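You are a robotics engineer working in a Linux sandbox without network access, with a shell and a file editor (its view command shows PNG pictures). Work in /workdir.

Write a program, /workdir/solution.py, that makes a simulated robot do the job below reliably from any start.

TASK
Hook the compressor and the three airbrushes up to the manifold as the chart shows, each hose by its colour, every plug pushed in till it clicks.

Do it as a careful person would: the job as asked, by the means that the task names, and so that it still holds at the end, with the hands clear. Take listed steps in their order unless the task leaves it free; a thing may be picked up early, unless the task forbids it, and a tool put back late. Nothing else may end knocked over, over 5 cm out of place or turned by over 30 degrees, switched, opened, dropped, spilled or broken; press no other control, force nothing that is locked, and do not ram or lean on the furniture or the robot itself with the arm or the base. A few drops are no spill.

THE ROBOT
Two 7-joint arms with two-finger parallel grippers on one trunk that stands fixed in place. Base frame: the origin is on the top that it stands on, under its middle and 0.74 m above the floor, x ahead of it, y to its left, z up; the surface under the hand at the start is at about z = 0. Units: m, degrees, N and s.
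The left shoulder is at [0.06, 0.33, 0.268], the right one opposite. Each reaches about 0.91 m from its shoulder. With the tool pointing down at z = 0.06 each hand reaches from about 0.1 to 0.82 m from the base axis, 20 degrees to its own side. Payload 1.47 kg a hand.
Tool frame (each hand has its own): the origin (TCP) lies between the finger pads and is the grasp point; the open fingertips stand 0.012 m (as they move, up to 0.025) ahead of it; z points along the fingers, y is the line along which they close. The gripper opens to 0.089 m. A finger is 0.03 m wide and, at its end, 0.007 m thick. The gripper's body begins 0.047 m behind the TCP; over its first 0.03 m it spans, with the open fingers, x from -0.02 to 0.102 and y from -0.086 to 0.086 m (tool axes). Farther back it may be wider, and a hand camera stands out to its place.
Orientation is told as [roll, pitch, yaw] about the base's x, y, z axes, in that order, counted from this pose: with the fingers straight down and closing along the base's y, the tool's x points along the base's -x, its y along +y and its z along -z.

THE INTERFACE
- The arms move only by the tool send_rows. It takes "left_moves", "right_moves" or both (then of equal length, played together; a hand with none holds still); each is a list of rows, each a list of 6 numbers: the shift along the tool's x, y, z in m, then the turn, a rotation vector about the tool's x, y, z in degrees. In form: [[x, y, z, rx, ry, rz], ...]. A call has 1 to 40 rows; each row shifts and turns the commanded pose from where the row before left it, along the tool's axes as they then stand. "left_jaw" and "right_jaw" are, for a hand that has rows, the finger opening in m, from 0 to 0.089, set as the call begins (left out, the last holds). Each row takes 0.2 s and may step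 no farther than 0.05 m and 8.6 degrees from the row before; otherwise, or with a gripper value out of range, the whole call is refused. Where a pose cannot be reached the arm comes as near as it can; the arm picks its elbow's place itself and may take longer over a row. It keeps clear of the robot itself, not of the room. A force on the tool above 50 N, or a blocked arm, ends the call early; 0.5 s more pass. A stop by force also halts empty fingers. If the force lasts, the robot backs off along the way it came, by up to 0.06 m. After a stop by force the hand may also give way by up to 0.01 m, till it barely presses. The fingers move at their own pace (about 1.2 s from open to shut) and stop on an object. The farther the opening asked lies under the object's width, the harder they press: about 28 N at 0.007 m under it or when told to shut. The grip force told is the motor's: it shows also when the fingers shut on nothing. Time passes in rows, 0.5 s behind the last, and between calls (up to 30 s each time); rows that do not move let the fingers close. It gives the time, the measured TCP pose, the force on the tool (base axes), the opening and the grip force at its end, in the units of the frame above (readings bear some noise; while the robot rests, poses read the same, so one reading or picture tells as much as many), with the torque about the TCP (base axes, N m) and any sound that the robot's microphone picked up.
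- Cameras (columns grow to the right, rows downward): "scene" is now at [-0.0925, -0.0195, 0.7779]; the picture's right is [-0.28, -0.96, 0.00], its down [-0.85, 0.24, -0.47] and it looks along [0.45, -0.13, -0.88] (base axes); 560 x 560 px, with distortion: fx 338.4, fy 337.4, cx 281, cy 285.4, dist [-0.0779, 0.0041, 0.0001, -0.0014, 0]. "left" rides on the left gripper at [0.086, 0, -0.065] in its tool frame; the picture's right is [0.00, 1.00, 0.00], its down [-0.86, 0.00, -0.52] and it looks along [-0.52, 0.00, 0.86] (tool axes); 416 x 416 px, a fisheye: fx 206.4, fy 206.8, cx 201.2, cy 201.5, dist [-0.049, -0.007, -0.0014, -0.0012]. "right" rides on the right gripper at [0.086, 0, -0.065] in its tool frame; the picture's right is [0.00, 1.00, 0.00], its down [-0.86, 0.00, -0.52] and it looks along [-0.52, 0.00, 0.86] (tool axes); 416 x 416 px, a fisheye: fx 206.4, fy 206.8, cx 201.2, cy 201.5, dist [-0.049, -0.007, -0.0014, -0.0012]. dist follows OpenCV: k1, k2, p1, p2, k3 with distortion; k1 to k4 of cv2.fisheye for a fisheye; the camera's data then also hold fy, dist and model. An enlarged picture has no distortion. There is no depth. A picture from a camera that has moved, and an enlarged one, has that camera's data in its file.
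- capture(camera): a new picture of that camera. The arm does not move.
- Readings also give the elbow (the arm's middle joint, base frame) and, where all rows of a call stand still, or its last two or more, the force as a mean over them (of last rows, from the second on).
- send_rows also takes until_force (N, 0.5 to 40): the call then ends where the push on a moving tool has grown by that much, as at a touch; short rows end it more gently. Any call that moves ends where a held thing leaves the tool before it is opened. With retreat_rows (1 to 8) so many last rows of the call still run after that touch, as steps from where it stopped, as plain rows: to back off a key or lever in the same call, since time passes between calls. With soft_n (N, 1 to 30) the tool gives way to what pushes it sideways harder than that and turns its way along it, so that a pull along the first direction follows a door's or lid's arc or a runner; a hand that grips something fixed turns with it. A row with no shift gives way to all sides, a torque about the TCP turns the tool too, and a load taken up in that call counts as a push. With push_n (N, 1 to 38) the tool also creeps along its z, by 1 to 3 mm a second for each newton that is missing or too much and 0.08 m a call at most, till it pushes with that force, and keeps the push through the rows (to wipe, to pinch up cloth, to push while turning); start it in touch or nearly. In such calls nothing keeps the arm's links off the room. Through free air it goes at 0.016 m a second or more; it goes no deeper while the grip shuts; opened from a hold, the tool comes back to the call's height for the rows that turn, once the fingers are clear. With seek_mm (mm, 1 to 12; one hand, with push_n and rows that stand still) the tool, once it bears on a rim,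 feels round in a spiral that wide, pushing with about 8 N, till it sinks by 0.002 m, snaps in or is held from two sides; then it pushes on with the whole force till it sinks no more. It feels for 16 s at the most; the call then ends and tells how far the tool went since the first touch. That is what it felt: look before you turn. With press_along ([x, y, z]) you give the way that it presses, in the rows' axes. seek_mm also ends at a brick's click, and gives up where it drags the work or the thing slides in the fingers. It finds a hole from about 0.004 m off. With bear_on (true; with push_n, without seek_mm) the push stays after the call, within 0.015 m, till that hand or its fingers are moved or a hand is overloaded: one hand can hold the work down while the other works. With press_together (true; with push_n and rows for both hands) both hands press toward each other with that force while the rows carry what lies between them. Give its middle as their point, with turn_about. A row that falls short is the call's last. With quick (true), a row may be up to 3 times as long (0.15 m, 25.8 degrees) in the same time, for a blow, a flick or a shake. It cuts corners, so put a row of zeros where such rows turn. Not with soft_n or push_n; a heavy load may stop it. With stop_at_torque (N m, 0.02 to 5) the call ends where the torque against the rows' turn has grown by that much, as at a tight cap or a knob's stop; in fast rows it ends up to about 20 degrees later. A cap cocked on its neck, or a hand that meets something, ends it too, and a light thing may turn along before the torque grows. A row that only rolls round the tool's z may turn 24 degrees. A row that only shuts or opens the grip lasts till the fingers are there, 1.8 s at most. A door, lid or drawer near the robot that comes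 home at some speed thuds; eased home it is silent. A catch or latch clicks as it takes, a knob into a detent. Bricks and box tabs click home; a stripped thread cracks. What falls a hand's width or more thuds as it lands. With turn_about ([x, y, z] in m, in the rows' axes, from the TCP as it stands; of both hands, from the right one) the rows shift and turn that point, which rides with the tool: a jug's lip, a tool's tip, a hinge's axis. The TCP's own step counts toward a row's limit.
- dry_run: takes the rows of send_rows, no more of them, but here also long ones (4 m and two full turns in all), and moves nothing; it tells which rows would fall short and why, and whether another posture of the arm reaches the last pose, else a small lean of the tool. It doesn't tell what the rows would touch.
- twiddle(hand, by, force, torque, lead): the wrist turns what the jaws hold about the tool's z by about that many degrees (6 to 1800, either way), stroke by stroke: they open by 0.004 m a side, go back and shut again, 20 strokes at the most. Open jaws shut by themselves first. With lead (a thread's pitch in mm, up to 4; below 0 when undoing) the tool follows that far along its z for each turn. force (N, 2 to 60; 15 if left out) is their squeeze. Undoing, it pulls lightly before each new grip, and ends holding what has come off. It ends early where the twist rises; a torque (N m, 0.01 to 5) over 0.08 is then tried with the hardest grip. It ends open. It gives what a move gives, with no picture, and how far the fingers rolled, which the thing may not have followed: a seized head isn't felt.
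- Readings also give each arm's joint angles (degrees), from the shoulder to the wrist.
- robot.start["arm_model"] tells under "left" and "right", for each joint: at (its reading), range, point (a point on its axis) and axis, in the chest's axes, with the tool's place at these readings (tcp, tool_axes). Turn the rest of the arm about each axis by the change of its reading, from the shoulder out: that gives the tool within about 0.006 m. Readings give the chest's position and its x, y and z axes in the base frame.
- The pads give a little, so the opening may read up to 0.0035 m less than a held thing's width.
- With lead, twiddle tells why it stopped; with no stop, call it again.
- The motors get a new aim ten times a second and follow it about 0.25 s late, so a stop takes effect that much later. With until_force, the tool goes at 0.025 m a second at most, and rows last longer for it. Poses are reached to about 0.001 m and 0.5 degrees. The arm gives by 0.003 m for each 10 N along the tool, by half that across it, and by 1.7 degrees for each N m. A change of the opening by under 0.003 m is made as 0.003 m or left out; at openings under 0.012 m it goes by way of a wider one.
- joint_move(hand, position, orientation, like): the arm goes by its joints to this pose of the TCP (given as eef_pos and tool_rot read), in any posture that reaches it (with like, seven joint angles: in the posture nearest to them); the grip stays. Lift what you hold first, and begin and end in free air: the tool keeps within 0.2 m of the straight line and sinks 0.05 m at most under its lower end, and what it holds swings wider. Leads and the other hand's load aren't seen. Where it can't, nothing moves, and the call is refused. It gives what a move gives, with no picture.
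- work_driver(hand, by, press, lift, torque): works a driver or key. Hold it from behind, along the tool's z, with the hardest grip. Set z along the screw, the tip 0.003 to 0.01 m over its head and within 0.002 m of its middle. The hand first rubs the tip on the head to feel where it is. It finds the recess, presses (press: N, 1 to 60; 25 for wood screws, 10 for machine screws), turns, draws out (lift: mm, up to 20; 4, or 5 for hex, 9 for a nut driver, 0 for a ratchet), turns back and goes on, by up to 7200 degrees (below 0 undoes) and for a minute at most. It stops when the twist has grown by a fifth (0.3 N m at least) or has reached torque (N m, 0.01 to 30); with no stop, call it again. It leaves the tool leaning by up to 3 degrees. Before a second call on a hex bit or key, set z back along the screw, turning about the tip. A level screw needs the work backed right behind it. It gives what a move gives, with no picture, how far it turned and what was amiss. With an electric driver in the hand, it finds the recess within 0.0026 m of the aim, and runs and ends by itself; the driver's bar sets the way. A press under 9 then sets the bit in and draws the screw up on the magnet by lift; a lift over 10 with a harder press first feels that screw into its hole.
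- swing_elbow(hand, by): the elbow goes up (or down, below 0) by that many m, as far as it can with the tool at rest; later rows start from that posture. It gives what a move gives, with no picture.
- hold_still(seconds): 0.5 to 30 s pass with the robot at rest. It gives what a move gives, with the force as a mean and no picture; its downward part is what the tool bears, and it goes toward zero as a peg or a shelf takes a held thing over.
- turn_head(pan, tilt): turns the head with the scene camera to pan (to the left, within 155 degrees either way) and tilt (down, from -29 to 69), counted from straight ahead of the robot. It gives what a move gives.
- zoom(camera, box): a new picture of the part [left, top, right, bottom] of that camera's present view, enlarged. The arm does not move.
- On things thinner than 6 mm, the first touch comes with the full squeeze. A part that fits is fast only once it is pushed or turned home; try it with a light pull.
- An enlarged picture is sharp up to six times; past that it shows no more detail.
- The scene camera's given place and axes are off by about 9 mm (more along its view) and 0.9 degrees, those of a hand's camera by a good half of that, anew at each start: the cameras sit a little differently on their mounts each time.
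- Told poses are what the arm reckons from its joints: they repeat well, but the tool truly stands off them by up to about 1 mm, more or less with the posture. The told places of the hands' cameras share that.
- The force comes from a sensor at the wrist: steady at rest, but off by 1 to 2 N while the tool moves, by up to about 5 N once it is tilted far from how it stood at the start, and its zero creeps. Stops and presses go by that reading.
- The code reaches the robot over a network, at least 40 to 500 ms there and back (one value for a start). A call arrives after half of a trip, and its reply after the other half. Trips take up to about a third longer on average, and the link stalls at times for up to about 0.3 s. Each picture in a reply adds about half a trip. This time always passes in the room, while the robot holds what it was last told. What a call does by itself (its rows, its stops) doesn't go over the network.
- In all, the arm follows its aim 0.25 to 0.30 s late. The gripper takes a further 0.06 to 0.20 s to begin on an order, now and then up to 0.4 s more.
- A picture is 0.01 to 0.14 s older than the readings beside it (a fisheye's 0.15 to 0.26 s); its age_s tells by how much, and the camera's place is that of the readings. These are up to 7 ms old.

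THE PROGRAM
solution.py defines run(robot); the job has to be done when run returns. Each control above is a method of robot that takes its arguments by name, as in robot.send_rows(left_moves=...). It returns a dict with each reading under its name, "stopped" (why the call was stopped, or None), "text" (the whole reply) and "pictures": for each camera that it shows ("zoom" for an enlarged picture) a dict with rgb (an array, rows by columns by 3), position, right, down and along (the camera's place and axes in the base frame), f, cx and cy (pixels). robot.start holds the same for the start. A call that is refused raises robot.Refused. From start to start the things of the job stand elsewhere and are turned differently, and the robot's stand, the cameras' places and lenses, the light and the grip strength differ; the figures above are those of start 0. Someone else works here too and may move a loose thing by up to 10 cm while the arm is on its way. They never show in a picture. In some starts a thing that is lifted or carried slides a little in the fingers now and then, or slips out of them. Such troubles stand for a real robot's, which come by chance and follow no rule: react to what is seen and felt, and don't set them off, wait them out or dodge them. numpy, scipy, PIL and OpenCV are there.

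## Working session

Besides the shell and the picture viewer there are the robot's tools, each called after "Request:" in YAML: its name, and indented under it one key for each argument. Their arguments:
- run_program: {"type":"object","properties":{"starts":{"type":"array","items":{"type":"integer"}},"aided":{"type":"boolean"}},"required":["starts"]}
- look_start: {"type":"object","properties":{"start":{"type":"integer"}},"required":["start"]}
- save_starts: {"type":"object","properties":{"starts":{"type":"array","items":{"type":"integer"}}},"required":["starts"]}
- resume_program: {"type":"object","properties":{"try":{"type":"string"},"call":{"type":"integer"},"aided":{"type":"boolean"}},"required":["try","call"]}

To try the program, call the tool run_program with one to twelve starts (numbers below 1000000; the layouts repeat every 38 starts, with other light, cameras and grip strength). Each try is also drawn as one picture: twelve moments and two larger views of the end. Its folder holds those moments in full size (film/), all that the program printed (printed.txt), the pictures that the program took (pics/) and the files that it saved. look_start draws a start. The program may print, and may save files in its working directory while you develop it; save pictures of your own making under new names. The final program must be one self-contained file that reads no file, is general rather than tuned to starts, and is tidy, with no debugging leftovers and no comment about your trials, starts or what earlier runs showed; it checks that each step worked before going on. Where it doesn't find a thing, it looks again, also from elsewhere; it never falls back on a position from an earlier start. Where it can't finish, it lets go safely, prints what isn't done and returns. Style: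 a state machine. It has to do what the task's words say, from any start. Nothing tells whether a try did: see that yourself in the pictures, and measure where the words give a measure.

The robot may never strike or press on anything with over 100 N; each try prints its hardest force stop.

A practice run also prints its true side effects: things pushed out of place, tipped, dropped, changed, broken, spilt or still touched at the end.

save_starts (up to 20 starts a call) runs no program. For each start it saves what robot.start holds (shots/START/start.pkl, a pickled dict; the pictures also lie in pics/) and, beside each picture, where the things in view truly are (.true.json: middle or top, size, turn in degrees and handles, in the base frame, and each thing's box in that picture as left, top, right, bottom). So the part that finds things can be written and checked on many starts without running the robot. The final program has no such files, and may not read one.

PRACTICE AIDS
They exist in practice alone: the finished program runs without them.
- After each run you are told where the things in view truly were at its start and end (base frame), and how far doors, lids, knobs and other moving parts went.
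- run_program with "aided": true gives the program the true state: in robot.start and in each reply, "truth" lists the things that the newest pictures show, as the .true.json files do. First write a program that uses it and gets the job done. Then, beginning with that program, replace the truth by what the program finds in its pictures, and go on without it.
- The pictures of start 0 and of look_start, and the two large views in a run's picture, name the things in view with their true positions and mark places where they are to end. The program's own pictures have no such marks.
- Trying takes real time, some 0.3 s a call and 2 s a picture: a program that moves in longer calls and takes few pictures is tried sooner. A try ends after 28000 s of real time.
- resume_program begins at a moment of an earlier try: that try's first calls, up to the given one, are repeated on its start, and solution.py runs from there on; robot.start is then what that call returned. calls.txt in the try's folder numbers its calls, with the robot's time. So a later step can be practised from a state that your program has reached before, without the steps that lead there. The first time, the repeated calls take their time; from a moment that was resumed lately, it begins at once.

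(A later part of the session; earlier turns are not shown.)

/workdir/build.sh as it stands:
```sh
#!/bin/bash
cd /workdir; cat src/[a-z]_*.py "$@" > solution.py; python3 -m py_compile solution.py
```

```bash
cd /workdir && cat src/a_geometry.py src/b_colour.py
```

```text
"""Hooks a compressor and three airbrushes up to a manifold, as the chart on the bench shows."""
import collections
import contextlib
import copy
import functools
import itertools
import math

import cv2
import numpy as np
from scipy import ndimage
from scipy.optimize import least_squares
from scipy.spatial.transform import Rotation

HANDS = ("left", "right")
UP = np.array([0.0, 0.0, 1.0])
TOOL_DOWN = np.diag([-1.0, 1.0, -1.0])
ELBOW_FOLD = 174.0


# ---------------------------------------------------------------- geometry

def unit(v):
    v = np.asarray(v, float)
    return v / np.linalg.norm(v, axis=-1, keepdims=True)


def heading(yaw):
    angle = np.radians(yaw)
    return np.stack([np.cos(angle), np.sin(angle), 0 * angle], -1)


def yaw_of(v):
    return math.degrees(math.atan2(v[1], v[0]))


def wrap(angle, middle=0.0):
    return (angle - middle + 180.0) % 360.0 - 180.0 + middle


def level_axes(yaw):
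    """Rows: the heading, the way to its left, and up."""
    return np.array([heading(yaw), heading(yaw + 90), UP])


def turn(vector):
    """Matrix of a rotation vector given in radians."""
    return cv2.Rodrigues(np.asarray(vector, float))[0]


def tool_axes(roll=0.0, pitch=0.0, yaw=0.0):
    return Rotation.from_euler("xyz", [roll, pitch, yaw], degrees=True).as_matrix() @ TOOL_DOWN


def tool_angles(axes):
    return Rotation.from_matrix(axes @ TOOL_DOWN).as_euler("xyz", degrees=True)


class Pose(collections.namedtuple("Pose", "place yaw lean", defaults=[np.zeros(3)])):
    """A tool pose: the fingers point down at a yaw that counts whole turns, then lean by a rotation vector."""

    @property
    def axes(self):
        return turn(np.radians(self.lean)) @ tool_axes(yaw=self.yaw)

    def shifted(self, shift):
        return self._replace(place=self.place + shift)

    def at_height(self, z):
        return self.shifted((z - self.place[2]) * UP)

    def drawn_back(self, by):
        return self.shifted(-by * self.axes[:, 2])

    def drawn_up(self, z):
        """Drawn back along the fingers till it is at least so high."""
        return self.drawn_back(max(z - self.place[2], 0) / -self.axes[2, 2])

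    def drawn_aside(self, by):
        """Drawn back on the level, the way that the hand leans."""
        return self.shifted(-by * unit(self.axes[:, 2] * [1, 1, 0]))

    def toward(self, other, share):
        return Pose(*(mine + share * (theirs - mine) for mine, theirs in zip(self, other)))


class View:
    """A picture with the camera that took it."""

    def __init__(self, picture):
        self.rgb = picture.get("rgb")
        self.place = np.array(picture["position"], float)
        u, _, vt = np.linalg.svd(np.array([picture["right"], picture["down"], picture["along"]], float).T)
        self.axes = u @ vt
        self.focal = np.array([picture["f"], picture.get("fy", picture["f"])], float)
        self.centre = np.array([picture["cx"], picture["cy"]], float)
        self.model = picture.get("model")
        self.dist = np.array(picture.get("dist", ()), float)

    def paint(self):
        return paint_of(self.rgb)

    def moved(self, rotation, shift):
        """The same picture, with the camera carried by x -> rotation x + shift."""
        other = copy.copy(self)
        other.place = rotation @ self.place + shift
        other.axes = rotation @ self.axes
        return other

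    def project(self, points):
        c = (np.asarray(points, float) - self.place) @ self.axes
        if self.model == "fisheye":
            r = np.hypot(c[..., 0], c[..., 1]) + 1e-12
            t = np.arctan2(r, c[..., 2])
            gain = t * np.polyval(np.r_[self.dist[::-1], 1.0], t * t) / r
            return c[..., :2] * gain[..., None] * self.focal + self.centre
        x, y = (c[..., i] / np.maximum(c[..., 2], 1e-4) for i in (0, 1))
        if self.dist.size:
            k1, k2, p1, p2, k3 = self.dist
            r2 = np.minimum(x * x + y * y, 3.0)
            gain = 1 + r2 * (k1 + r2 * (k2 + r2 * k3))
            x, y = (x * gain + 2 * p1 * x * y + p2 * (r2 + 2 * x * x),
                    y * gain + p1 * (r2 + 2 * y * y) + 2 * p2 * x * y)
        return np.stack([x, y], -1) * self.focal + self.centre

    def rays(self, pixels):
        pixels = np.asarray(pixels, float)
        flat = ((pixels - self.centre) / self.focal).reshape(-1, 1, 2)
        if self.model == "fisheye":
            flat = cv2.fisheye.undistortPoints(flat, np.eye(3), self.dist)
        elif self.dist.size:
            flat = cv2.undistortPoints(flat, np.eye(3), self.dist)
        rays = unit(np.c_[flat.reshape(-1, 2), np.ones(len(flat))]) @ self.axes.T
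        return rays.reshape(pixels.shape[:-1] + (3,))

    def at_height(self, pixels, z):
        rays = self.rays(pixels)
        return self.place + rays * ((z - self.place[2]) / rays[..., 2])[..., None]

    def shows(self, points, layers):
        """The paint at these points; nought where the picture doesn't reach."""
        return sample(self.paint[..., layers], self.project(points))

    def covers(self, points):
        pixels = self.project(points)
        return np.all((pixels > 1) & (pixels < len(self.rgb) - 2), -1)

    def scale(self, points):
        """Pixels to the metre at these points."""
        depth = (np.asarray(points) - self.place) @ self.axes[:, 2]
        return self.focal[0] / np.where(depth > 1e-3, depth, np.inf)


class Chain:
    """Kinematics of one arm."""

    def __init__(self, model, chest):
        self.zero = np.radians(model["at"])
        self.limits = np.array(model["range"], float)
        self.limits[3, 1] = min(self.limits[3, 1], ELBOW_FOLD)
        self.points = np.array(model["point"]) + chest
        self.axes = unit(model["axis"])
        self.tcp = np.array(model["tcp"]) + chest
        self.tool = np.array(model["tool_axes"]).T
        self.side = np.sign(self.points[0, 1])
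        self.shoulder = self.points[1]
        self.foot = np.array([np.r_[self.shoulder[:2], z, 0.06] for z in np.arange(0.0, self.shoulder[2], 0.04)])

    def frames(self, joints):
        """Point and axis of each joint, and the tool's place and axes."""
        rotation, shift = np.eye(3), np.zeros(3)
        points, axes = np.empty((7, 3)), np.empty((7, 3))
        for i, angle in enumerate(np.radians(joints) - self.zero):
            points[i] = rotation @ self.points[i] + shift
            axes[i] = rotation @ self.axes[i]
            rotation = rotation @ turn(self.axes[i] * angle)
            shift = points[i] - rotation @ self.points[i]
        return points, axes, rotation @ self.tcp + shift, rotation @ self.tool

    def solve(self, place, axes, seed, held):
        """Joint angles near the seed that reach the pose while one joint is held, or None."""
        joints = np.array(seed, float)
        free = [i for i in range(7) if i != held]
        for _ in range(25):
            points, spins, tcp, tool = self.frames(joints)
            error = np.r_[place - tcp, 0.2 * cv2.Rodrigues(axes @ tool.T)[0].ravel()]
            if np.linalg.norm(error) < 5e-4:
                return joints
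            jacobian = np.c_[np.cross(spins, tcp - points), 0.2 * spins].T[:, free]
            step = np.degrees(jacobian.T @ np.linalg.solve(jacobian @ jacobian.T + 1e-4 * np.eye(6), error))
            joints[free] += step * min(1.0, 25.0 / max(np.abs(step).max(), 1e-9))
        return None

    def postures(self, place, yaw, axes):
        """Postures that reach a pose, from the one with the elbow on top outward, each with its swing.

        The last joint counts the whole turn that the yaw tells, so it may lie beyond its range.
        """
        bearing = yaw_of(place - 0.25 * axes[:, 2] - self.shoulder)
        seed = [-self.side * bearing, 10.0, 0.0, 125.0, 0.0, 45.0, -180.0 + self.side * (yaw - bearing)]
        first = self.solve(place, axes, seed, 2)
        if first is None:
            return []
        found = [(0.0, first)]
        for way in (-1, 1):
            joints = first
            for swing in range(10, 70, 10):
                joints = self.solve(place, axes, joints + np.eye(7)[6] * 10 * way, 6)
                if joints is None:
                    break
                found.append((swing, joints))
        return found

    def slack(self, joints):
        """Degrees left to the nearest joint limit."""
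        return float(np.minimum(joints - self.limits[:, 0], self.limits[:, 1] - joints).min())

    def balls(self, joints):
        """Spheres (x, y, z, radius) that hold the arm from its shoulder to its flange."""
        points, axes, tcp, tool = self.frames(joints)
        shoulder, elbow, wrist, flange = points[1], points[3], points[4], points[6]
        balls = []
        for share, bulge in ((0.0, 0.075), (0.3, 0.07), (0.6, 0.02), (0.85, 0.0)):
            middle = shoulder + share * (points[2] - shoulder)
            balls += [np.r_[middle + sign * bulge * axes[1], 0.055] for sign in (-1, 1)]
        for share, bulge in ((0.0, 0.085), (0.2, 0.08), (0.4, 0.04), (0.6, 0.0), (0.8, 0.02), (1.0, 0.03)):
            middle = elbow + share * (wrist - elbow)
            spin = axes[3] if share < 0.5 else axes[5]
            balls += [np.r_[middle + sign * bulge * spin, 0.055] for sign in (-1, 1)]
        balls += [np.r_[flange - back * tool[:, 2], 0.05] for back in (0.0, 0.05, 0.1)]
        return np.array(balls)


def tip_reach(opening):
    """How far the fingertips stand ahead of the TCP."""
    return math.sqrt(0.055 ** 2 - (opening / 2 - 0.009) ** 2) - 0.030


def gripper_balls(place, axes, opening):
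    """Spheres (x, y, z, radius) that hold the gripper and its camera."""
    half, tip = opening / 2, tip_reach(opening)
    finger = [(x, half + 0.0035, tip - back, 0.0035) for x in (-0.0115, 0.0, 0.0115) for back in (0.0035, 0.015)]
    finger += [(x, half + out, tip - back, radius) for x in (-0.009, 0.009)
               for out, back, radius in ((0.007, 0.027, 0.007), (0.007, 0.038, 0.007),
                                         (0.016, 0.05, 0.009), (0.026, 0.061, 0.009))]
    finger += [(0.0, 0.036, -0.062, 0.02), (0.0, 0.02, -0.1, 0.036)]
    body = [(0.0, 0.0, -0.067, 0.022), (0.0, 0.0, -0.14, 0.042),
            (0.086, 0.0, -0.068, 0.022), (0.073, 0.0, -0.1, 0.018), (0.055, 0.0, -0.135, 0.018)]
    balls = np.array(finger + [(x, -y, z, r) for x, y, z, r in finger] + body)
    return np.c_[balls[:, :3] @ axes.T + place, balls[:, 3]]


class Box:
    """An upright box, given by its spans in a frame that is turned about the vertical."""

    def __init__(self, origin, yaw, along, across, height):
        self.origin = np.array([origin[0], origin[1], 0.0])
        self.axes = level_axes(yaw).T
        self.low, self.high = np.array([along, across, height], float).T

    def distances(self, points):
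        """How far the points lie outside; below nought for those within."""
        local = (points - self.origin) @ self.axes
        out = np.maximum(self.low - local, local - self.high)
        return np.linalg.norm(np.maximum(out, 0), axis=-1) + np.minimum(out.max(-1), 0)


def distances_to(boxes, points):
    return np.min([box.distances(points) for box in boxes], 0)


def least_gap(boxes, balls):
    return float((distances_to(boxes, balls[:, :3]) - balls[:, 3]).min())


def gap_between(balls, others):
    apart = np.linalg.norm(balls[:, None, :3] - others[None, :, :3], axis=2)
    return float((apart - balls[:, None, 3] - others[None, :, 3]).min())


# ---------------------------------------------------------------- colours

BLACK, PINK, BLUE, TEAL, BRASS, LIGHT, WARM, DARK = range(8)
NAMES = ("black", "pink", "blue", "teal")
HUES = {PINK: (343, 18, 28), BLUE: (227, 12, 19), TEAL: (192, 16, 22), BRASS: (38, 18, 30)}


def ramp(value, start, end):
    return np.clip((value - start) / (end - start), 0.0, 1.0)


def paint_of(rgb):
    """For each pixel how much it is of each hose colour and of brass, how light, warm and dark it is."""
    sample = rgb[::4, ::4].reshape(-1, 3).astype(np.float32) + 1
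    top = sample.max(1)
    pale = (sample.min(1) > 0.55 * top) & (top > 60)
    white = np.median(sample[pale & (top >= np.median(top[pale]))], 0) if pale.any() else np.full(3, 160.0)
    even = (cv2.GaussianBlur(rgb.astype(np.float32), (0, 0), 0.6) / white).astype(np.float32)
    hue, depth, light = cv2.split(cv2.cvtColor(even, cv2.COLOR_RGB2HSV))
    vivid = ramp(depth, 0.3, 0.55) * ramp(depth * light, 0.05, 0.11)
    paint = np.empty(rgb.shape[:2] + (8,), np.float32)
    paint[..., BLACK] = ramp(light, 0.38, 0.24) * (1 - vivid)
    for layer, (middle, inner, outer) in HUES.items():
        paint[..., layer] = vivid * ramp(np.abs(wrap(hue - middle)), outer, inner)
    paint[..., LIGHT] = light
    paint[..., WARM] = (even[..., 0] - even[..., 2]) / (light + 0.1)
    paint[..., DARK] = 1 - np.sqrt(light)
    return paint


def sample(image, pixels):
    """Values of an image between its pixels; nought beyond its border."""
    flat = np.asarray(pixels, np.float32).reshape(-1, 2)
    grid = np.resize(flat, (-(-len(flat) // 1024), 1024, 2))
    layers = image.reshape(image.shape[:2] + (-1,))
    values = [cv2.remap(np.ascontiguousarray(layers[..., i]), grid, None, cv2.INTER_LINEAR).ravel()[:len(flat)]
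              for i in range(layers.shape[2])]
    return np.stack(values, -1).reshape(np.shape(pixels)[:-1] + image.shape[2:])


def grid(*spans):
    """All combinations of the spans' values, one to a row."""
    return np.stack(np.meshgrid(*spans, indexing="ij"), -1).reshape(-1, len(spans))


def span(reach, step):
    return np.arange(-reach, reach + step / 2, step)


def fit_outline(view, outline, guess, spread, shifts, blur):
    """Fits a thing's edges to a picture; gives its parameters and the share of the edges that were seen.

    outline(parameters) gives points on the edges, the way out of the thing at each, and the picture's layer
    that fades there. The first three parameters shift the thing; the best of the given shifts starts the fit,
    which then looks for the edges within blur metres.
    """
    def in_picture(parameters):
        points, out, layers = outline(parameters)
        pixels = view.project(points)
        return points, pixels, unit(view.project(points + 1e-4 * out) - pixels), layers

    def along_normals(pixels, offsets):
        spots = pixels[..., None, :] + offsets[:, None] * normals[:, None]
        values = np.zeros(spots.shape[:-1], np.float32)
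        for layer in set(layers):
            values[..., layers == layer, :] = sample(view.paint[..., layer], spots[..., layers == layer, :, :])
        return values

    def misfit(parameters):
        away = ((view.project(outline(parameters)[0]) - edges) * normals).sum(1) * seen / (scale * reach / 3)
        return np.r_[away / (1 + away ** 2) ** 0.35, (parameters - guess) / spread]

    guess = np.array(guess, float)
    fitted = guess.copy()
    points, _, normals, layers = in_picture(fitted)
    scale = view.scale(points.mean(0))
    inside_out = along_normals(view.project(points + shifts[:, None]), scale * blur * np.array([-0.6, 0.6]))
    fitted[:3] += shifts[(inside_out @ [1.0, -1.0]).sum(1).argmax()]
    for reach in (blur, blur / 2, blur / 3):
        _, pixels, normals, layers = in_picture(fitted)
        offsets = span(scale * reach + 1.5, 0.25)
        fade = -ndimage.gaussian_filter1d(along_normals(pixels, offsets), 4, axis=1, order=1)
        seen = (fade.max(1) > 0.018) & (fade.argmax(1) % (len(offsets) - 1) > 0)
        edges = pixels + offsets[fade.argmax(1), None] * normals
        result = least_squares(misfit, fitted, x_scale=spread, max_nfev=15)
        fitted = result.x
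    return fitted, float(np.mean(seen & (np.abs(result.fun[:len(seen)]) < 1.2)))


def polygon_edges(corners, pairs, normal, count):
    """Points along these edges, each with the way to its right as seen against the normal."""
    starts, ends = corners[pairs[:, 0]], corners[pairs[:, 1]]
    points = starts[:, None] + np.linspace(0.2, 0.8, count)[:, None] * (ends - starts)[:, None]
    return points.reshape(-1, 3), np.repeat(unit(np.cross(ends - starts, normal)), count, 0)
```

```bash
cd /workdir && cat src/c_fixtures.py src/d_plugs.py
```

```text
# ---------------------------------------------------------------- sockets, compressor and chart

PORT_HEIGHT, PORT_PITCH = 0.055, 0.06
BRUSH_HEIGHT, BRUSH_PITCH = 0.093, 0.085
LABEL_PLACE, LABEL_HALF = np.array([0.0224, 0.0, 0.0246]), np.array([0.0, 0.0428, 0.0111])
CHART_DEPTH, CHART_FOOT, CHART_LEAN, CHART_MARGIN = 0.13, 0.096, 0.386, 0.165
HOLE_LIKENESS = 0.33


def socket_likeness(view, mouths, yaw):
    """How much each place looks like a dark hole in a brass face."""
    angles = np.arange(12) * math.pi / 6
    circle = np.outer(np.cos(angles), heading(yaw + 90)) + np.outer(np.sin(angles), UP)
    spots = np.r_[0.0015 * circle[::3], 0.0033 * circle, 0.0057 * circle]
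    seen = view.shows(mouths[:, None] + spots, [LIGHT, WARM])
    (hole_light, hole_warm), (face_light, face_warm) = seen[:, :16].mean(1).T, seen[:, 16:].mean(1).T
    dullest = np.sort(seen[:, 16:, 1], 1)[:, :4].mean(1)
    return np.minimum(face_warm - hole_warm + 1 - hole_light / (face_light + 0.05), 4 * dullest) / 2


def find_hole(view, guess, yaw, radius):
    """The socket mouth at the guess's height that lies within the radius, and how like one it looks."""
    best = np.array(guess, float)
    for reach, step in ((radius, 0.001), (0.0015, 0.0002)):
        mouths = best + grid(span(reach, step), span(reach, step), [0.0])
        likeness = socket_likeness(view, mouths, yaw)
        best = mouths[likeness.argmax()]
    return np.average(mouths, 0, np.maximum(likeness - 0.97 * likeness.max(), 1e-9)), float(likeness.max())


def find_holes(view, height, yaw):
    """All socket mouths in a picture, each with its likeness, supposing that they lie at this height."""
    size = round(0.016 * float(view.scale(view.at_height(np.full(2, len(view.rgb) / 2), height))))
    step = max(size // 24, 1)
    rows, columns = np.nonzero(cv2.blur(view.paint[..., BRASS], (size, size))[::step, ::step] > 0.12)
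    if not len(rows):
        return []
    mouths = view.at_height(np.c_[columns, rows] * float(step), height)
    likeness = socket_likeness(view, mouths, yaw)
    found = []
    while likeness.max() > 0.8 * HOLE_LIKENESS and len(found) < 12:
        mouth = mouths[likeness.argmax()]
        found.append(find_hole(view, mouth, yaw, 0.001))
        likeness[np.linalg.norm(mouths - mouth, axis=1) < 0.02] = 0
    return [hole for hole in found if hole[1] > HOLE_LIKENESS]


def find_row(views, count, height, pitch):
    """The mouths of so many sockets that stand in a row, from left to right, or None."""
    holes = [hole for view in views for hole in find_holes(view, height, 0.0)]
    mouths = np.array([mouth for mouth, _ in holes])
    best, row = 0.0, None
    for left, right in itertools.permutations(mouths, 2):
        line = left - right
        if abs(np.linalg.norm(line) / (pitch * (count - 1)) - 1) < 0.06 and abs(yaw_of(line) - 90) < 30:
            apart = np.linalg.norm(np.linspace(left, right, count)[:, None] - mouths, axis=2)
            likeness = sum(holes[i][1] for i in apart.argmin(1))
            if apart.min(1).max() < 0.005 and likeness > best:
                best, row = likeness, mouths[apart.argmin(1)]
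    return row


def camera_correction(camera, seen, true):
    """The turn and shift that make a camera which saw points at some places see them at their true ones."""
    rays = unit(seen - camera)

    def misfit(p):
        return np.r_[(unit(true - camera - p[:3]) - rays @ turn(p[3:]).T).ravel() / 0.0012, p[:3] / 0.007, p[3:] / 0.01]

    p = least_squares(misfit, np.zeros(6)).x
    return turn(p[3:]), camera + p[:3] - turn(p[3:]) @ camera


def label_contrast(view, middles, yaw):
    """How clearly the compressor's white label stands on teal at these places, facing this way."""
    corners = np.array([(0, -1, -1), (0, -1, 1), (0, 1, 1), (0, 1, -1)]) * LABEL_HALF @ level_axes(yaw)
    points, out = polygon_edges(corners, np.array([(0, 1), (1, 2), (2, 3), (3, 0)]), -heading(yaw), 12)
    outside, inside = (view.shows(middles[:, None] + points + 0.0012 * way, [TEAL, LIGHT]) for way in (out, -out))
    edges = ((outside - inside) @ [0.5, -0.5]).reshape(-1, 4, 12).mean(2)
    return np.minimum(edges.mean(1), 2 * edges.min(1) + 0.1)


def find_compressor(view):
    """The mouth of the compressor's socket and the heading that leads into it, going by its label; or None."""
    body = cv2.morphologyEx(np.uint8(view.paint[..., TEAL] > 0.3), cv2.MORPH_OPEN, np.ones((3, 3)))
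    pale = (view.paint[..., LIGHT] > 0.45) & (view.paint[..., :LIGHT].max(2) < 0.2)
    within = pale & cv2.morphologyEx(body, cv2.MORPH_CLOSE, np.ones((55, 55)))
    _, _, stats, patches = cv2.connectedComponentsWithStats(cv2.morphologyEx(within, cv2.MORPH_CLOSE, np.ones((7, 7))))
    largest = 1 + np.argsort(-stats[1:, cv2.CC_STAT_AREA])[:3]
    if not len(largest):
        return None
    middles, yaw = view.at_height(patches[largest], PORT_HEIGHT + LABEL_PLACE[2]), 0.0
    for reach, step, swing in ((0.009, 0.0015, span(75, 3)), (0.003, 0.0003, span(3, 0.5))):
        middles = (middles[:, None] + grid(span(reach, step), span(reach, step), [0.0])).reshape(-1, 3)
        contrast = np.array([label_contrast(view, middles, yaw + by) for by in swing])
        weights = np.maximum(contrast - 0.98 * contrast.max(), 1e-12)
        middles, yaw = np.average(middles, 0, weights.sum(0))[None], yaw + np.average(swing, 0, weights.sum(1))
    return (middles[0] - LABEL_PLACE @ level_axes(yaw), float(yaw)) if contrast.max() > 0.25 else None


def teal_bodies(view):
    """Where thick teal things stand on the bench, the largest first."""
    thick = cv2.morphologyEx(np.uint8(view.paint[..., TEAL] > 0.4), cv2.MORPH_OPEN, np.ones((7, 7)))
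    _, _, stats, middles = cv2.connectedComponentsWithStats(thick)
    return [view.at_height(middles[i], 0.06) for i in 1 + np.argsort(-stats[1:, cv2.CC_STAT_AREA])]


def brush_colours(view, mouths, yaw):
    """The colour of the handle above each airbrush socket, or None."""
    handle = grid([0.043], span(0.002, 0.002), np.linspace(0.05, 0.085, 8)) @ level_axes(yaw)
    seen = view.shows(mouths[:, None] + handle, [PINK, BLUE, TEAL]).mean(1)
    colours = [(PINK, BLUE, TEAL)[i] for i in seen.argmax(1)]
    return colours if seen.max(1).min() > 0.5 and len(set(colours)) == 3 else None


def read_chart(view, middle, yaw):
    """The colours of the lines that leave ports 1 to 3 on the chart, and a point on its left edge; or None.

    The chart leans back behind the given point. Each line is a U whose left leg hangs from its port.
    """
    height, across = grid(np.arange(0.3, 0.11, -0.001), -span(0.4, 0.001)).T
    board = np.c_[CHART_DEPTH + CHART_LEAN * (height - CHART_FOOT), across, height - middle[2]]
    board = (middle + board @ level_axes(yaw)).reshape(-1, len(span(0.4, 0.001)), 3)
    legs = []
    for colour in (PINK, BLUE, TEAL):
        inked = cv2.morphologyEx(np.uint8(view.shows(board, colour) > 0.3), cv2.MORPH_CLOSE, np.ones((13, 13)))
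        blots = cv2.dilate(cv2.morphologyEx(inked, cv2.MORPH_OPEN, np.ones((13, 13))), np.ones((15, 15)))
        stats = cv2.connectedComponentsWithStats(inked & ~blots)[2][1:]
        lines = stats[(stats[:, cv2.CC_STAT_WIDTH] > 40) & (stats[:, cv2.CC_STAT_HEIGHT] > 20)]
        if not len(lines):
            return None
        legs.append((lines[lines[:, cv2.CC_STAT_WIDTH].argmax(), cv2.CC_STAT_LEFT], colour))
    columns, colours = zip(*sorted(legs))
    steps = np.diff(columns)
    if steps.min() < 25 or steps.max() > 55:
        return None
    return list(colours), board[-1, columns[0]] + CHART_MARGIN * heading(yaw + 90)


# ---------------------------------------------------------------- fingers, plugs and hoses

CAMERA_PLACE = np.array([0.0863, 0.0, -0.0646])
CAMERA_AXES = unit([[0.0, 1.0, 0.0], [-0.856, 0.0, -0.517], [-0.517, 0.0, 0.856]]).T
FINGER = np.array([[16.6, 2.0, 21.8], [17.3, 6.1, 20.9], [12.6, 7.6, 9.4], [6.0, 14.1, 15.9], [8.9, 13.1, -14.0],
                   [-11.2, 1.7, -13.1], [-13.6, -0.2, -11.8], [-15.2, 0.0, 24.9], [13.4, 0.0, 24.9]]) / 1000
FINGER_EDGES = np.array([(0, 1), (1, 2), (2, 3), (3, 4), (5, 6), (6, 7), (7, 8)])
FINGER_OPENING = 0.03

TIP, HEX_FRONT, SLEEVE_FRONT, SLEEVE_BACK, TAIL = 0.0238, 0.011, 0.0027, -0.018, -0.025
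NIPPLE_RADIUS, SLEEVE_RADIUS, TAIL_RADIUS = 0.00345, 0.0079, 0.0044
TRUE_TIP, PLUG_HEIGHT, PLUG_BULGE = 0.025, 0.0075, 0.006
PLUG_LIKENESS, LOOSE_FIT_SINK, ASKEW = 0.4, 0.0016, 4.5
HOSE_HEIGHT, HOSE_STEP = 0.004, 0.008


def fit_fingers(view, opening):
    """The turn and shift that bring a hand camera, given in the tool's frame, to its true place; and the fit."""
    def outline(p):
        points, out = polygon_edges(FINGER + [0, (opening + p[6]) / 2, 0], FINGER_EDGES, view.axes[:, 2], 4)
        points, out = np.r_[points, points * [1, -1, 1]], np.r_[out, out * [1, -1, 1]]
        return (points - view.place) @ turn(p[3:6]).T + view.place + p[:3], out, np.full(len(out), DARK)

    shifts = grid(span(0.014, 0.001), span(0.014, 0.001), span(0.014, 0.002)) @ view.axes.T
    p, share = fit_outline(view, outline, np.zeros(7), [0.005] * 3 + [0.004] * 3 + [0.0003], shifts, 0.0015)
    back = turn(-p[3:6])
    return back, view.place - back @ (view.place + p[:3]), share


def plug_axis(yaw, pitch):
    return np.array([math.cos(yaw) * math.cos(pitch), math.sin(yaw) * math.cos(pitch), math.sin(pitch)])


def plug_outline(view, colour, pose):
    """Edges of a held plug at (x, y, z, yaw, pitch), without the sleeve's flanks, which the fingers hide."""
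    axis = plug_axis(*pose[3:5])
    sight = unit(pose[:3] - view.place)
    side = unit(np.cross(axis, sight))
    face = np.cross(axis, side)
    from_behind = np.sign(axis @ sight)
    slope = (SLEEVE_RADIUS - TAIL_RADIUS) / (SLEEVE_BACK - TAIL)
    sink = np.clip(slope * (axis @ sight) / (face @ sight), -0.9, 0.9)
    edges = []
    for out in (side, -side):
        ring = math.sqrt(1 - sink ** 2) * out + sink * face
        edges += [(s * axis + NIPPLE_RADIUS * out, out, BRASS) for s in (0.019, 0.0205, 0.022, 0.0235)]
        edges += [(s * axis + (TAIL_RADIUS + slope * (s - TAIL)) * ring, unit(ring - slope * axis), colour)
                  for s in np.linspace(TAIL + 0.001, SLEEVE_BACK - 0.002, 4)]
    for angle in span(0.45, 0.15):
        ring = math.cos(angle) * face + math.sin(angle) * side
        edges += [(TIP * axis + from_behind * NIPPLE_RADIUS * ring, axis, BRASS),
                  (SLEEVE_FRONT * axis + SLEEVE_RADIUS * ring, -axis, BRASS)]
    points, out, layers = zip(*edges)
    return pose[:3] + np.array(points), np.array(out), np.array(layers)


def fit_held_plug(view, colour, middle, yaw):
    """The tip and the axis of a plug that is held at about this place, or None.

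    One picture tells little about its height, so that is changed only where a loose fit clearly asks for it.
    """
    outline = functools.partial(plug_outline, view, colour)
    shifts = grid(span(0.012, 0.001), span(0.002, 0.001), [0.0]) @ level_axes(yaw)
    guess = np.r_[middle, math.radians(yaw), 0]
    loose, loose_share = fit_outline(view, outline, guess, [0.01, 0.01, 0.01, 0.1, 0.1], shifts, 0.0012)
    change = loose - guess + [0, 0, LOOSE_FIT_SINK, 0, 0]
    guess += change * (np.abs(change) > [0, 0, 0.0025, 0, math.radians(ASKEW)])
    fitted, share = fit_outline(view, outline, guess, [0.005, 0.005, 0.0002, 0.05, 0.03], shifts / 3, 0.0012)
    axis = plug_axis(*fitted[3:])
    DEBUG_FIT(middle, yaw, loose, loose_share, fitted, share)
    return (fitted[:3] + TRUE_TIP * axis, axis) if max(share, loose_share) > 0.35 else None


Plug = collections.namedtuple("Plug", "colour place yaw likeness view")
PLUG_PARTS = ([(0.014, 0), (0.018, 0), (0.0215, 0)],
              [(0.007, -0.004), (0.007, 0), (0.007, 0.004)],
              [(along, side) for along in (-0.001, -0.008, -0.015) for side in (-0.005, 0, 0.005)] + [(-0.024, 0)] * 2,
              [(0.0295, 0), (0.0295, 0), (0.02, -0.0072), (0.02, 0.0072), (-0.003, 0), (-0.003, 0)],
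              [(along, side) for along in (-0.012, -0.028) for side in (-0.014, 0.014)])


def plug_likeness(view, places, yaws):
    """For each place, heading and colour how much that looks like a plug lying there."""
    spots = np.array([np.array(sum(PLUG_PARTS, [])) @ level_axes(yaw)[:2] for yaw in yaws])
    seen = view.shows(places[:, None, None] + spots, [BLACK, PINK, BLUE, TEAL, BRASS])
    ends = np.cumsum([len(part) for part in PLUG_PARTS[:-1]])
    nipple, collar, sleeve, beside_brass, beside_sleeve = (part.mean(2) for part in np.split(seen, ends, 2))
    brass = (nipple + collar + 2 * np.minimum(nipple, collar)) / 4 * (1 - beside_brass)
    return brass[..., [BRASS]] * (sleeve * (1 - beside_sleeve))[..., :BRASS]


def in_sight(view, points, boxes):
    """Which of these points on the bench no box hides from the camera."""
    sight = view.place - points
    lines = points[:, None] + np.arange(0.0, 0.2, 0.005)[:, None] * (sight / sight[:, 2:])[:, None]
    return (distances_to(boxes, lines).min(1) > 0) & view.covers(points)


def find_plugs(view, boxes):
    """The plugs that lie on the bench outside of the boxes and their shadows."""
    rows, columns = np.nonzero(cv2.blur(view.paint[..., BRASS], (3, 3)) > 0.5)
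    if not len(rows):
        return []
    brass = view.at_height(np.c_[columns, rows].astype(float), PLUG_HEIGHT)
    brass = np.unique(np.round(brass[view.scale(brass) > 500] / 0.0025), axis=0) * 0.0025
    brass = brass[in_sight(view, brass, boxes)]
    if not len(brass):
        return []
    yaws = np.arange(-180, 180, 10)
    middles = brass[:, None] - 0.007 * heading(yaws)
    likeness = np.concatenate([plug_likeness(view, middles[:, i], [yaw]) for i, yaw in enumerate(yaws)], 1)
    plugs = []
    while likeness.max() > 0.8 * PLUG_LIKENESS and len(plugs) < 12:
        i, j, colour = np.unravel_index(likeness.argmax(), likeness.shape)
        places, near = middles[i, j] + grid(span(0.003, 0.0005), span(0.003, 0.0005), [0.0]), yaws[j] + span(9, 1.5)
        finer = plug_likeness(view, places, near)[..., colour]
        weights = np.maximum(finer - 0.9 * finer.max(), 0)
        place, yaw = np.average(places, 0, weights.sum(1)), np.average(near, 0, weights.sum(0))
        sight = place - view.place
        parallax = PLUG_BULGE * (sight @ heading(yaw)) / -sight[2] * heading(yaw)
        plugs.append(Plug(int(colour), place - parallax, float(yaw), float(finer.max()), view))
        likeness[np.linalg.norm(brass - place - 0.012 * heading(yaw), axis=1) < 0.0135] = 0
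        likeness[np.linalg.norm(middles - place, axis=2) < 0.012] = 0
    return [plug for plug in plugs if plug.likeness > PLUG_LIKENESS]


class TopView(View):
    """What several pictures show on the bench, as seen from straight above."""

    PIXEL, CORNER = 0.002, np.array([-0.1, -0.9])

    def __init__(self, views, hung):
        """The hoses that hang from the given sockets are drawn wherever they may be, since their height isn't seen."""
        rows, columns = np.mgrid[:800, :400]
        points = np.dstack([np.dstack([columns, rows]) * self.PIXEL + self.CORNER, np.full(rows.shape, HOSE_HEIGHT)])
        self.paint = np.max([view.shows(points, slice(LIGHT)) for view in views], 0)
        eye, ghosts = views[0].place, np.zeros_like(self.paint)
        for socket in hung:
            near = np.linalg.norm(points - socket.mouth, axis=2) < 0.28
            for z in np.arange(0.015, socket.mouth[2], 0.01):
                seen = self.shows(eye + (points[near] - eye) * eye[2] / (eye[2] - z), socket.colour)
                ghosts[near, socket.colour] = np.maximum(ghosts[near, socket.colour], seen)
        self.paint = np.maximum(self.paint, ghosts)

    def project(self, points):
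        return (np.asarray(points)[..., :2] - self.CORNER) / self.PIXEL

    def free_room(self, without):
        """A function that tells how far points lie from the nearest hose but the one of the given colour."""
        taken = ndimage.uniform_filter(np.delete(self.paint[..., :BRASS], without, 2).max(2), 3) > 0.4
        distances = np.float32(ndimage.distance_transform_edt(~taken) * self.PIXEL)
        return lambda points: sample(distances, self.project(points))


def hose_likeness(view, colour, points, yaws):
    """How much a line of this colour and of a hose's width runs through each point at its heading."""
    middle, left, right = (view.shows(points + by * heading(yaws + 90), colour) for by in (0, 0.0075, -0.0075))
    return middle * (1 - 0.85 * np.maximum(left, right))


def trace_hose(view, colour, start, yaw):
    """Follows a hose from a point on; gives points along it, a step apart, and its heading at each."""
    bends = span(16, 4)
    paths, scores = np.array([[np.r_[start[:2], HOSE_HEIGHT, yaw]]]), np.zeros(1)
    best, top = paths[0], 0.0
    for _ in range(round(0.75 / HOSE_STEP)):
        yaws = paths[:, -1, 3:] + bends
        ways = HOSE_STEP * heading(yaws)
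        seen = sum(hose_likeness(view, colour, paths[:, -1:, :3] + share * ways, yaws) for share in (0.5, 1.0)) / 2
        totals = (scores[:, None] + seen - 0.25 - 0.001 * bends ** 2).ravel()
        ends = np.dstack([paths[:, -1:, :3] + ways, yaws]).reshape(-1, 4)
        order = np.argsort(-totals)
        kept = order[np.sort(np.unique(np.round(ends[order] / [0.002, 0.002, 1, 8]), axis=0, return_index=True)[1])[:80]]
        paths, scores = np.concatenate([paths[kept // len(bends)], ends[kept, None]], 1), totals[kept]
        if scores[0] > top:
            best, top = paths[0], scores[0]
        elif scores[0] < top - 2.0:
            break
    return best[:, :3], best[:, 3]


def find_hose(view, colour, near, yaw, reach):
    """The point and heading of the hose that passes within reach of a point, and how like one it looks."""
    across, yaws = grid(span(reach, 0.0005), yaw + span(40, 2)).T
    points = near * [1, 1, 0] + HOSE_HEIGHT * UP + across[:, None] * heading(yaw + 90)
    ways = heading(yaws)
    likeness = np.mean([hose_likeness(view, colour, points + by * ways, yaws) for by in span(0.018, 0.003)], 0)
    close = (np.abs(across - across[likeness.argmax()]) < 0.004) * np.maximum(likeness - 0.9 * likeness.max(), 1e-9)
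    return np.average(points, 0, close), float(np.average(yaws, 0, close)), float(likeness.max())
```

```bash
cd /workdir && cat src/f_bench.py src/g_fetch.py; cat dev/ed.py; ls runs | tail -20; nproc
```

```text
# ---------------------------------------------------------------- the bench

EMPTY, STARTED, SEATED = range(3)
TRIES_IN_TURN = 5
GRASP_BEHIND = 0.011
PINCH_TO_TIP = GRASP_BEHIND + TRUE_TIP
USUAL_GRIP = np.array([0.0, 0.0, 0.016])
STANDOFF, STARTED_DEPTH, HOME_DEPTH = 0.03, 0.0105, 0.017


class Socket:
    """A socket, the colour of the hose that belongs in it, the hand that serves it and the stage when it is due."""

    def __init__(self, name, mouth, yaw, colour, hand, stage):
        self.name, self.mouth, self.yaw, self.colour, self.hand, self.stage = name, mouth, yaw, colour, hand, stage
        self.state = EMPTY
        self.setbacks = self.moves = 0
        self.has_clicked = self.is_stiff = False
        self.bad_spots = []

    @property
    def tries(self):
        return self.setbacks + self.moves

    @property
    def turn(self):
        """A socket that gives trouble lets others go first."""
        return self.stage + self.tries // TRIES_IN_TURN

    @property
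    def way(self):
        return heading(self.yaw)

    def mishaps_at(self, place):
        """How often things went wrong after reaching for this socket's plug or hose there."""
        return sum(math.dist(place, spot) < 0.02 for spot in self.bad_spots)

    def pose_for(self, depth, grip, lean):
        """The tool's pose that puts a plug's tip so deep in, if the plug is pinched at this point of the tool."""
        pose = Pose(self.mouth + (depth - PINCH_TO_TIP) * self.way, self.yaw, lean)
        return pose.shifted(-pose.axes @ grip)

    def box(self):
        front, across = 0.0 if self.state == EMPTY else -0.035, np.array([-0.011, 0.011])
        return Box(self.mouth, self.yaw, (front, 0.03), across, self.mouth[2] + across)

    def shows_plug(self, view):
        sleeve = self.mouth + grid(np.linspace(-0.029, -0.017, 5), span(0.004, 0.002), [0.0]) @ level_axes(self.yaw)
        return view.shows(sleeve, self.colour).mean() > 0.5


class Bench:
    """The sockets and what stands around them.

    The manifold's inlet is due first, since its plug lies where the other hoses will hang. A hose that has its
    left plug in pushes its right one out into the open, so the airbrushes come last.
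    """

    def __init__(self, ports, brushes, port_colours, handle_colours, chart_edge):
        self.yaw = yaw_of(ports[0] - brushes[-1]) - 90
        self.manifold, self.holder, self.chart_edge = ports.mean(0), brushes.mean(0), chart_edge
        self.outlet = None
        self.fixed = [Socket("manifold IN", ports[0], self.yaw, BLACK, "right", 0)]
        self.fixed += [Socket(f"port {i}", ports[i], self.yaw, port_colours[i - 1], "left", 1) for i in (3, 2, 1)]
        self.fixed += [Socket(f"{NAMES[colour]} airbrush", mouth, self.yaw, colour, "right", 2)
                       for mouth, colour in zip(brushes, handle_colours)]

    @property
    def sockets(self):
        return self.fixed + [self.outlet] * (self.outlet is not None)

    def mate(self, socket):
        return next(other for other in self.sockets if other.colour == socket.colour and other is not socket)

    def margin(self, points):
        """How far these points lie within the left and right edges of the bench's top."""
        across = (points - self.holder) @ heading(self.yaw + 90)
        return np.minimum(across + 0.42, 0.86 - across)

    def is_cramped(self):
        """Whether the manifold stands in the way of fingers that bring a plug to the compressor."""
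        poses = [self.outlet.pose_for(at, USUAL_GRIP, -8 * self.outlet.way) for at in (-STANDOFF, HOME_DEPTH)]
        balls = np.concatenate([gripper_balls(pose.place, pose.axes, 2 * SLEEVE_RADIUS) for pose in poses])
        return least_gap(self.boxes(without=[self.outlet]), balls) < 0.008

    def boxes(self, without=()):
        left = (self.chart_edge - self.manifold) @ heading(self.yaw + 90)
        boxes = [TRUNK,
                 Box(self.manifold, self.yaw, (0.024, 0.06), (-0.122, 0.122), (0, 0.073)),
                 Box(self.manifold, self.yaw, (0.046, 0.06), (-0.122, 0.122), (0, 0.104)),
                 Box(self.manifold, self.yaw, (0.025, 0.07), (-0.155, 0.155), (0, 0.01)),
                 Box(self.manifold, self.yaw, (0.105, 0.3), (left - 0.42, left), (0, 0.2)),
                 Box(self.manifold, self.yaw, (0.145, 0.3), (left - 0.42, left), (0, 0.38)),
                 Box(self.holder, self.yaw, (0.022, 0.086), (-0.12, 0.12), (0, 0.195)),
                 Box(self.holder, self.yaw, (0.022, 0.065), (-0.145, 0.145), (0, 0.015)),
                 Box(self.holder, self.yaw, (0.34, 2), (-2, 2), (0, 2)),
                 Box(self.holder, self.yaw, (-2, 2), (0.94, 2), (0, 2))]
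        if self.outlet:
            boxes.append(Box(self.outlet.mouth, self.outlet.yaw, (0.125, 0.18), (-0.03, 0.03), (0, 0.125)))
            if "compressor" not in without:
                boxes.append(Box(self.outlet.mouth, self.outlet.yaw, (0.022, 0.19), (-0.06, 0.06), (0, 0.105)))
        return boxes + [socket.box() for socket in self.sockets if socket not in without]


# ---------------------------------------------------------------- taking things off the bench

PAD_HALF, PAD_THICKNESS, TIP_CLEARANCE = 0.0145, 0.007, 0.001
CLUTTER_LIMIT = 0.09
STIFF_LENGTH, LINK_LENGTH, SEATED_LENGTH = 0.12, 0.2, 0.036

Part = collections.namedtuple("Part", "radius opening widths leans")
PLUG = Part(PLUG_HEIGHT, 0.025, (0.0135, 0.0163), [(0, 0), (0, 18), (0, -18), (15, 0), (-15, 0), (0, 32), (0, -32),
                                                   (12, 25), (12, -25), (-12, 25), (-12, -25)])
HOSE = Part(0.003, 0.017, (0.002, 0.008), [(0, 0), (0, 15), (0, -15), (0, 28), (0, -28)])


class Grasp(collections.namedtuple("Grasp", "arm part place yaw lean", defaults=[(0, 0)])):
    """A way to pinch a plug or a hose that lies on the bench: where, at which yaw, and with which roll and pitch."""

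    @property
    def pose(self):
        """The tool's pose, with the fingers' lowest corner just clear of the bench."""
        pose = Pose(np.zeros(3), self.yaw, np.r_[self.lean, 0] @ level_axes(self.yaw))
        along, across, down = pose.axes.T
        height = (TIP_CLEARANCE + PAD_HALF * abs(along[2]) + (self.part.opening / 2 + PAD_THICKNESS) * abs(across[2])
                  - tip_reach(self.part.opening) * down[2])
        pinch = -PAD_HALF * np.clip(2 * along[2], -0.8, 0.8) * along
        pinch += (self.part.radius - height - pinch[2]) / down[2] * down
        return pose.shifted(self.place - pinch).at_height(height)

    def reachable(self):
        return self.arm.reaches(self.pose)

    def cluttered(self, view):
        """Whether hoses or plugs lie in the room that the fingers need on either side."""
        beside = np.arange(self.part.radius + 0.004, self.part.opening / 2 + PAD_THICKNESS + 0.0025, 0.001)
        sides = np.array([grid(span(PAD_HALF + 0.003, 0.001), side * beside) for side in (-1, 1)])
        spots = self.place * [1, 1, 0] + HOSE_HEIGHT * UP + sides @ level_axes(self.yaw)[:2]
        return view.shows(spots, slice(LIGHT)).max(2).mean(1).max() > CLUTTER_LIMIT


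def plug_grasp(takers, place, yaw):
    """A grasp from which a plug can be pushed into a socket, or None. A second hand helps if it needn't turn far."""
    for arm, limit in zip(takers, (360, 135)):
        grasp = Grasp(arm, PLUG, place - GRASP_BEHIND * heading(yaw), arm.natural_yaw(yaw))
        if abs(grasp.yaw) < limit and grasp.reachable():
            return grasp
    return None


def trailed(nodes, lead):
    """Where a chain's nodes come to lie when its first one is led along each of many paths."""
    links = np.linalg.norm(np.diff(nodes, axis=0), axis=1)
    chains = np.repeat(nodes[:, None], lead.shape[1], 1)
    for chains[0] in lead:
        for i, link in enumerate(links):
            chains[i + 1] = chains[i] + link * unit(chains[i + 1] - chains[i])
    return chains


def thinned(places, order, apart, count):
    """The first so many indices of an order whose places lie apart from each other."""
    kept = []
    while len(order) and len(kept) < count:
        kept.append(order[0])
        order = order[np.linalg.norm(places[order] - places[order[0]], axis=1) > apart]
    return kept


class Move(collections.namedtuple("Move", "cost grasp start lay")):
    """A grasp, and the poses where the hand starts to come down again and where it lets go."""

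    def path(self, pose):
        """From the pose of the grasp: out from under the sockets, up, across, and down while going forward."""
        free = pose.drawn_back(0.025).shifted(0.02 * unit((self.start.place - pose.place) * [1, 1, 0] + 1e-6))
        return [free, free.at_height(self.start.place[2]), self.start, self.lay.shifted(0.02 * UP)]


class Fetch:
    """Plans how to bring a plug that can't be taken as it lies to an open spot."""

    def __init__(self, rig, bench, socket, takers, views, plug, mate_plug):
        self.rig, self.bench, self.socket, self.takers, self.plug = rig, bench, socket, takers, plug
        self.mate = bench.mate(socket)
        self.top = TopView(views, [other for other in bench.sockets if other.state != EMPTY and other is not self.mate])
        self.free_room = self.top.free_room(socket.colour)
        self.chance = np.random.default_rng(socket.tries)
        self.points, self.yaws = self.trace(mate_plug)

    def trace(self, mate_plug):
        """Points along the hose from the wanted plug on, and the heading toward that plug at each."""
        colour = self.socket.colour
        if self.plug:
            points, yaws = trace_hose(self.top, colour, self.plug.place, self.plug.yaw + 180)
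            return points, yaws + 180
        if self.mate.state != EMPTY:
            start, yaw = self.as_seen(self.seat), self.mate.yaw + 180
        elif mate_plug:
            start, yaw = mate_plug.place, mate_plug.yaw + 180
        else:
            middle = self.bench.manifold - 0.2 * heading(self.bench.yaw)
            start, yaw, _ = find_hose(self.top, colour, middle, 90 * self.takers[0].chain.side, 0.18)
        points, yaws = trace_hose(self.top, colour, start, yaw)
        return points[::-1], yaws[::-1]

    @property
    def seat(self):
        return self.mate.mouth - SEATED_LENGTH * self.mate.way

    def as_seen(self, point):
        """Where a raised point seems to lie on the bench."""
        return self.rig.scene.at_height(self.rig.scene.project(point), HOSE_HEIGHT)

    def whim(self, shape=None):
        """Noise for the costs that grows with each try, so that a move which didn't help isn't made again and again."""
        return self.chance.normal(0, 0.015 * min(self.socket.tries, 4), shape)

    def grasps(self):
        """The free spots on the plug and the hose with the ways to hold them, the easiest first."""
        spots = [(i, HOSE, self.points[i], self.yaws[i - 2:i + 3].mean()) for i in range(7, len(self.points) - 3, 2)]
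        if self.plug:
            spots += [(1, PLUG, self.plug.place - GRASP_BEHIND * heading(self.plug.yaw), self.plug.yaw)]
        options = []
        for i, part, place, yaw in spots:
            hangs = self.mate.state != EMPTY and part is HOSE and math.dist(place, self.as_seen(self.seat)) < 0.17
            if not hangs and not Grasp(None, part, place, yaw).cluttered(self.top):
                cost = 0.6 * i * HOSE_STEP + 0.15 * self.socket.mishaps_at(place) + self.whim()
                for arm, flip, lean in itertools.product(self.rig.arms.values(), (0, 180), part.leans):
                    grasp, side = Grasp(arm, part, place, arm.natural_yaw(yaw + flip), lean), arm.chain.side
                    strain = 0.002 * math.hypot(*lean) + 0.0003 * abs(grasp.yaw - 90 * side) + max(0, -side * place[1])
                    options.append((cost + strain + 0.3 * self.whim(), i, grasp))
        return sorted(options, key=lambda option: option[0])

    def best(self):
        """The cheapest move from three different spots, or None."""
        moves, done = [], []
        for cost, i, grasp in self.grasps()[:500]:
            if all(abs(i - j) > 4 or arm not in (grasp.arm, None) for j, arm in done) and grasp.reachable():
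                move = self.move_for(i, grasp)
                done.append((i, None if move else grasp.arm))
                moves += [move._replace(cost=move.cost + cost)] if move else []
                if len(moves) == 3 or len(done) == 14:
                    break
        return min(moves, key=lambda move: move.cost, default=None)

    def anchor_for(self, i, places):
        """For each place of the held point: the point from which the hose will run to it, and the cost of its slack.

        A hose springs back from a tight bend or a hump, and it mustn't be pulled taut against its socket.
        """
        if self.mate.state == EMPTY:
            slack = np.linalg.norm(self.points[i] - self.points[-1]) - np.linalg.norm(places - self.points[-1], axis=1)
            return self.points[-1], 0.8 * np.maximum(slack - 0.08, 0) + 0.3 * np.maximum(-slack - 0.04, 0)
        seat, out = self.seat * [1, 1, 0], -self.mate.way
        to_seat = np.linalg.norm(self.points[i:] - self.as_seen(self.seat), axis=1)
        length = (to_seat.argmin() * HOSE_STEP + to_seat.min() - np.linalg.norm(self.as_seen(self.seat) - seat))
        apart = np.linalg.norm(places - seat, axis=1)
        leg = (length ** 2 - apart ** 2) / (2 * np.maximum(length - (places - seat) @ out, 1e-6))
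        knees = seat + leg[:, None] * out
        bend = np.degrees(np.arccos(np.clip(unit(places - knees) @ out, -1, 1)))
        taut = (apart > 0.9 * length) | (leg < 0.06)
        return knees, np.where(taut, np.inf, 0.004 * np.maximum(bend - 100, 0))

    def move_for(self, i, grasp):
        """The best move from a grasp at the hose's point i, or None."""
        length, yaw = i * HOSE_STEP, wrap(grasp.yaw, self.yaws[i])
        yaw = yaw if abs(yaw - self.yaws[i]) < 90 else yaw + 180
        places = grasp.place * [1, 1, 0] + grid(span(0.3, 0.015), span(0.3, 0.015), [0.0])
        anchors, costs = self.anchor_for(i, places)
        turns = wrap(np.degrees(np.arctan2(*(places - anchors)[:, 1::-1].T)) - yaw)
        starts = places + min(length / 2, 0.05) * heading(yaw + turns)
        stiff = min(length, STIFF_LENGTH)
        shares = np.linspace(0, 1, 16)[:, None]
        hands = grasp.place + shares[..., None] * (starts - grasp.place)
        lead = np.r_[hands, places[None]] + stiff * heading(yaw + np.r_[shares, [[1]]] * turns)
        marks = np.linspace(length - stiff, 0, math.ceil((length - stiff) / LINK_LENGTH) + 1)
        chains = np.r_[places[None], trailed(self.points[np.round(marks / HOSE_STEP).astype(int)], lead)] * [1, 1, 0]
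        plugs, ways = chains[-1], unit(chains[-1] - chains[-2])
        pushed = np.maximum(((plugs - self.points[0]) * ways).sum(1), (places - grasp.place) @ heading(yaw)).clip(0)
        costs = (costs + self.awkwardness(plugs, ways) + 6 * np.maximum(0.035 - self.free_room(places), 0)
                 + 0.4 * np.linalg.norm(places - grasp.place, axis=1) + 0.0007 * np.abs(turns)
                 + 2 * (length > STIFF_LENGTH) * pushed + 0.5 * self.whim(len(places)))
        usable = (np.isfinite(costs) & (np.abs(turns) < 100) & (np.linalg.norm(plugs - self.points[0], axis=1) > 0.04)
                  & (distances_to(self.rig.boxes, places + 0.05 * UP) > 0.04) & (self.bench.margin(plugs) > 0.06))
        for j in thinned(places, np.flatnonzero(usable)[np.argsort(costs[usable])], 0.025, 20):
            lay = grasp._replace(place=places[j], yaw=grasp.yaw + turns[j])
            if lay.reachable() and plug_grasp(self.takers, plugs[j], yaw_of(ways[j])):
                for lift in (0.075, 0.04):
                    move = Move(costs[j], grasp, lay._replace(place=starts[j]).pose.shifted(lift * UP), lay.pose)
                    if grasp.arm.plan(move.path(grasp.pose), grasp.pose):
                        DEBUG_MOVE(self, move, length, plugs[j], yaw_of(ways[j]))
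                        return move
        return None

    def awkwardness(self, plugs, ways):
        """How hard it would be to take a plug that lay at each of these places, pointing that way."""
        room = np.min([self.free_room(plugs + by * ways) for by in (-0.03, -0.01, 0.02)], 0)
        from_fixtures = np.minimum(*(distances_to(self.rig.boxes, plugs + z * UP) for z in (PORT_HEIGHT, BRUSH_HEIGHT)))
        first, last = self.takers[0].chain, self.takers[-1].chain
        shoulders = np.where(ways[:, 1:2] * last.side > 0, last.shoulder, first.shoulder)
        from_shoulder = np.linalg.norm((plugs - shoulders)[:, :2], axis=1)
        lacking = (1.5 * np.maximum(0.05 - room, 0) + 1.5 * np.maximum(0.08 - from_fixtures, 0)
                   + np.maximum(0.27 - from_shoulder, 0) + np.maximum(from_shoulder - 0.65, 0)
                   + np.maximum(0.17 - plugs[:, 0], 0) + 0.3 * np.maximum(plugs[:, 1] - 0.4, 0))
        from_socket = np.linalg.norm(plugs - self.socket.mouth, axis=1)
        return 4 * lacking + 0.1 * from_socket + np.maximum(from_socket - 0.37, 0)
def sub(path, old, new, count=1):
    path='/workdir/src/'+path if '/' not in path else path
    s=open(path).read(); assert s.count(old)>=1, (path, old); open(path,'w').write(s.replace(old,new,count))
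def between(path, a, b, new):
    path='/workdir/src/'+path if '/' not in path else path
    s=open(path).read(); i=s.index(a); j=s.index(b,i); open(path,'w').write(s[:i]+new+s[j:])
016_start5
016_start7
016_start9
017_start0
018_start11
018_start12
018_start13
018_start19
018_start3
018_start9
019_start12
020_start12
021_start12
021_start13
021_start3
021_start9
022_start9
023_start9
024_start9
025_start9
2
```

```bash
cd /workdir && sed -i '1a DEBUG_LATCH = 0' dev/debug.py && head -4 dev/debug.py && ./build.sh dev/debug.py && python3 -c "import solution"
```

```text
DEBUG_LATCH = 0

_print = print
```

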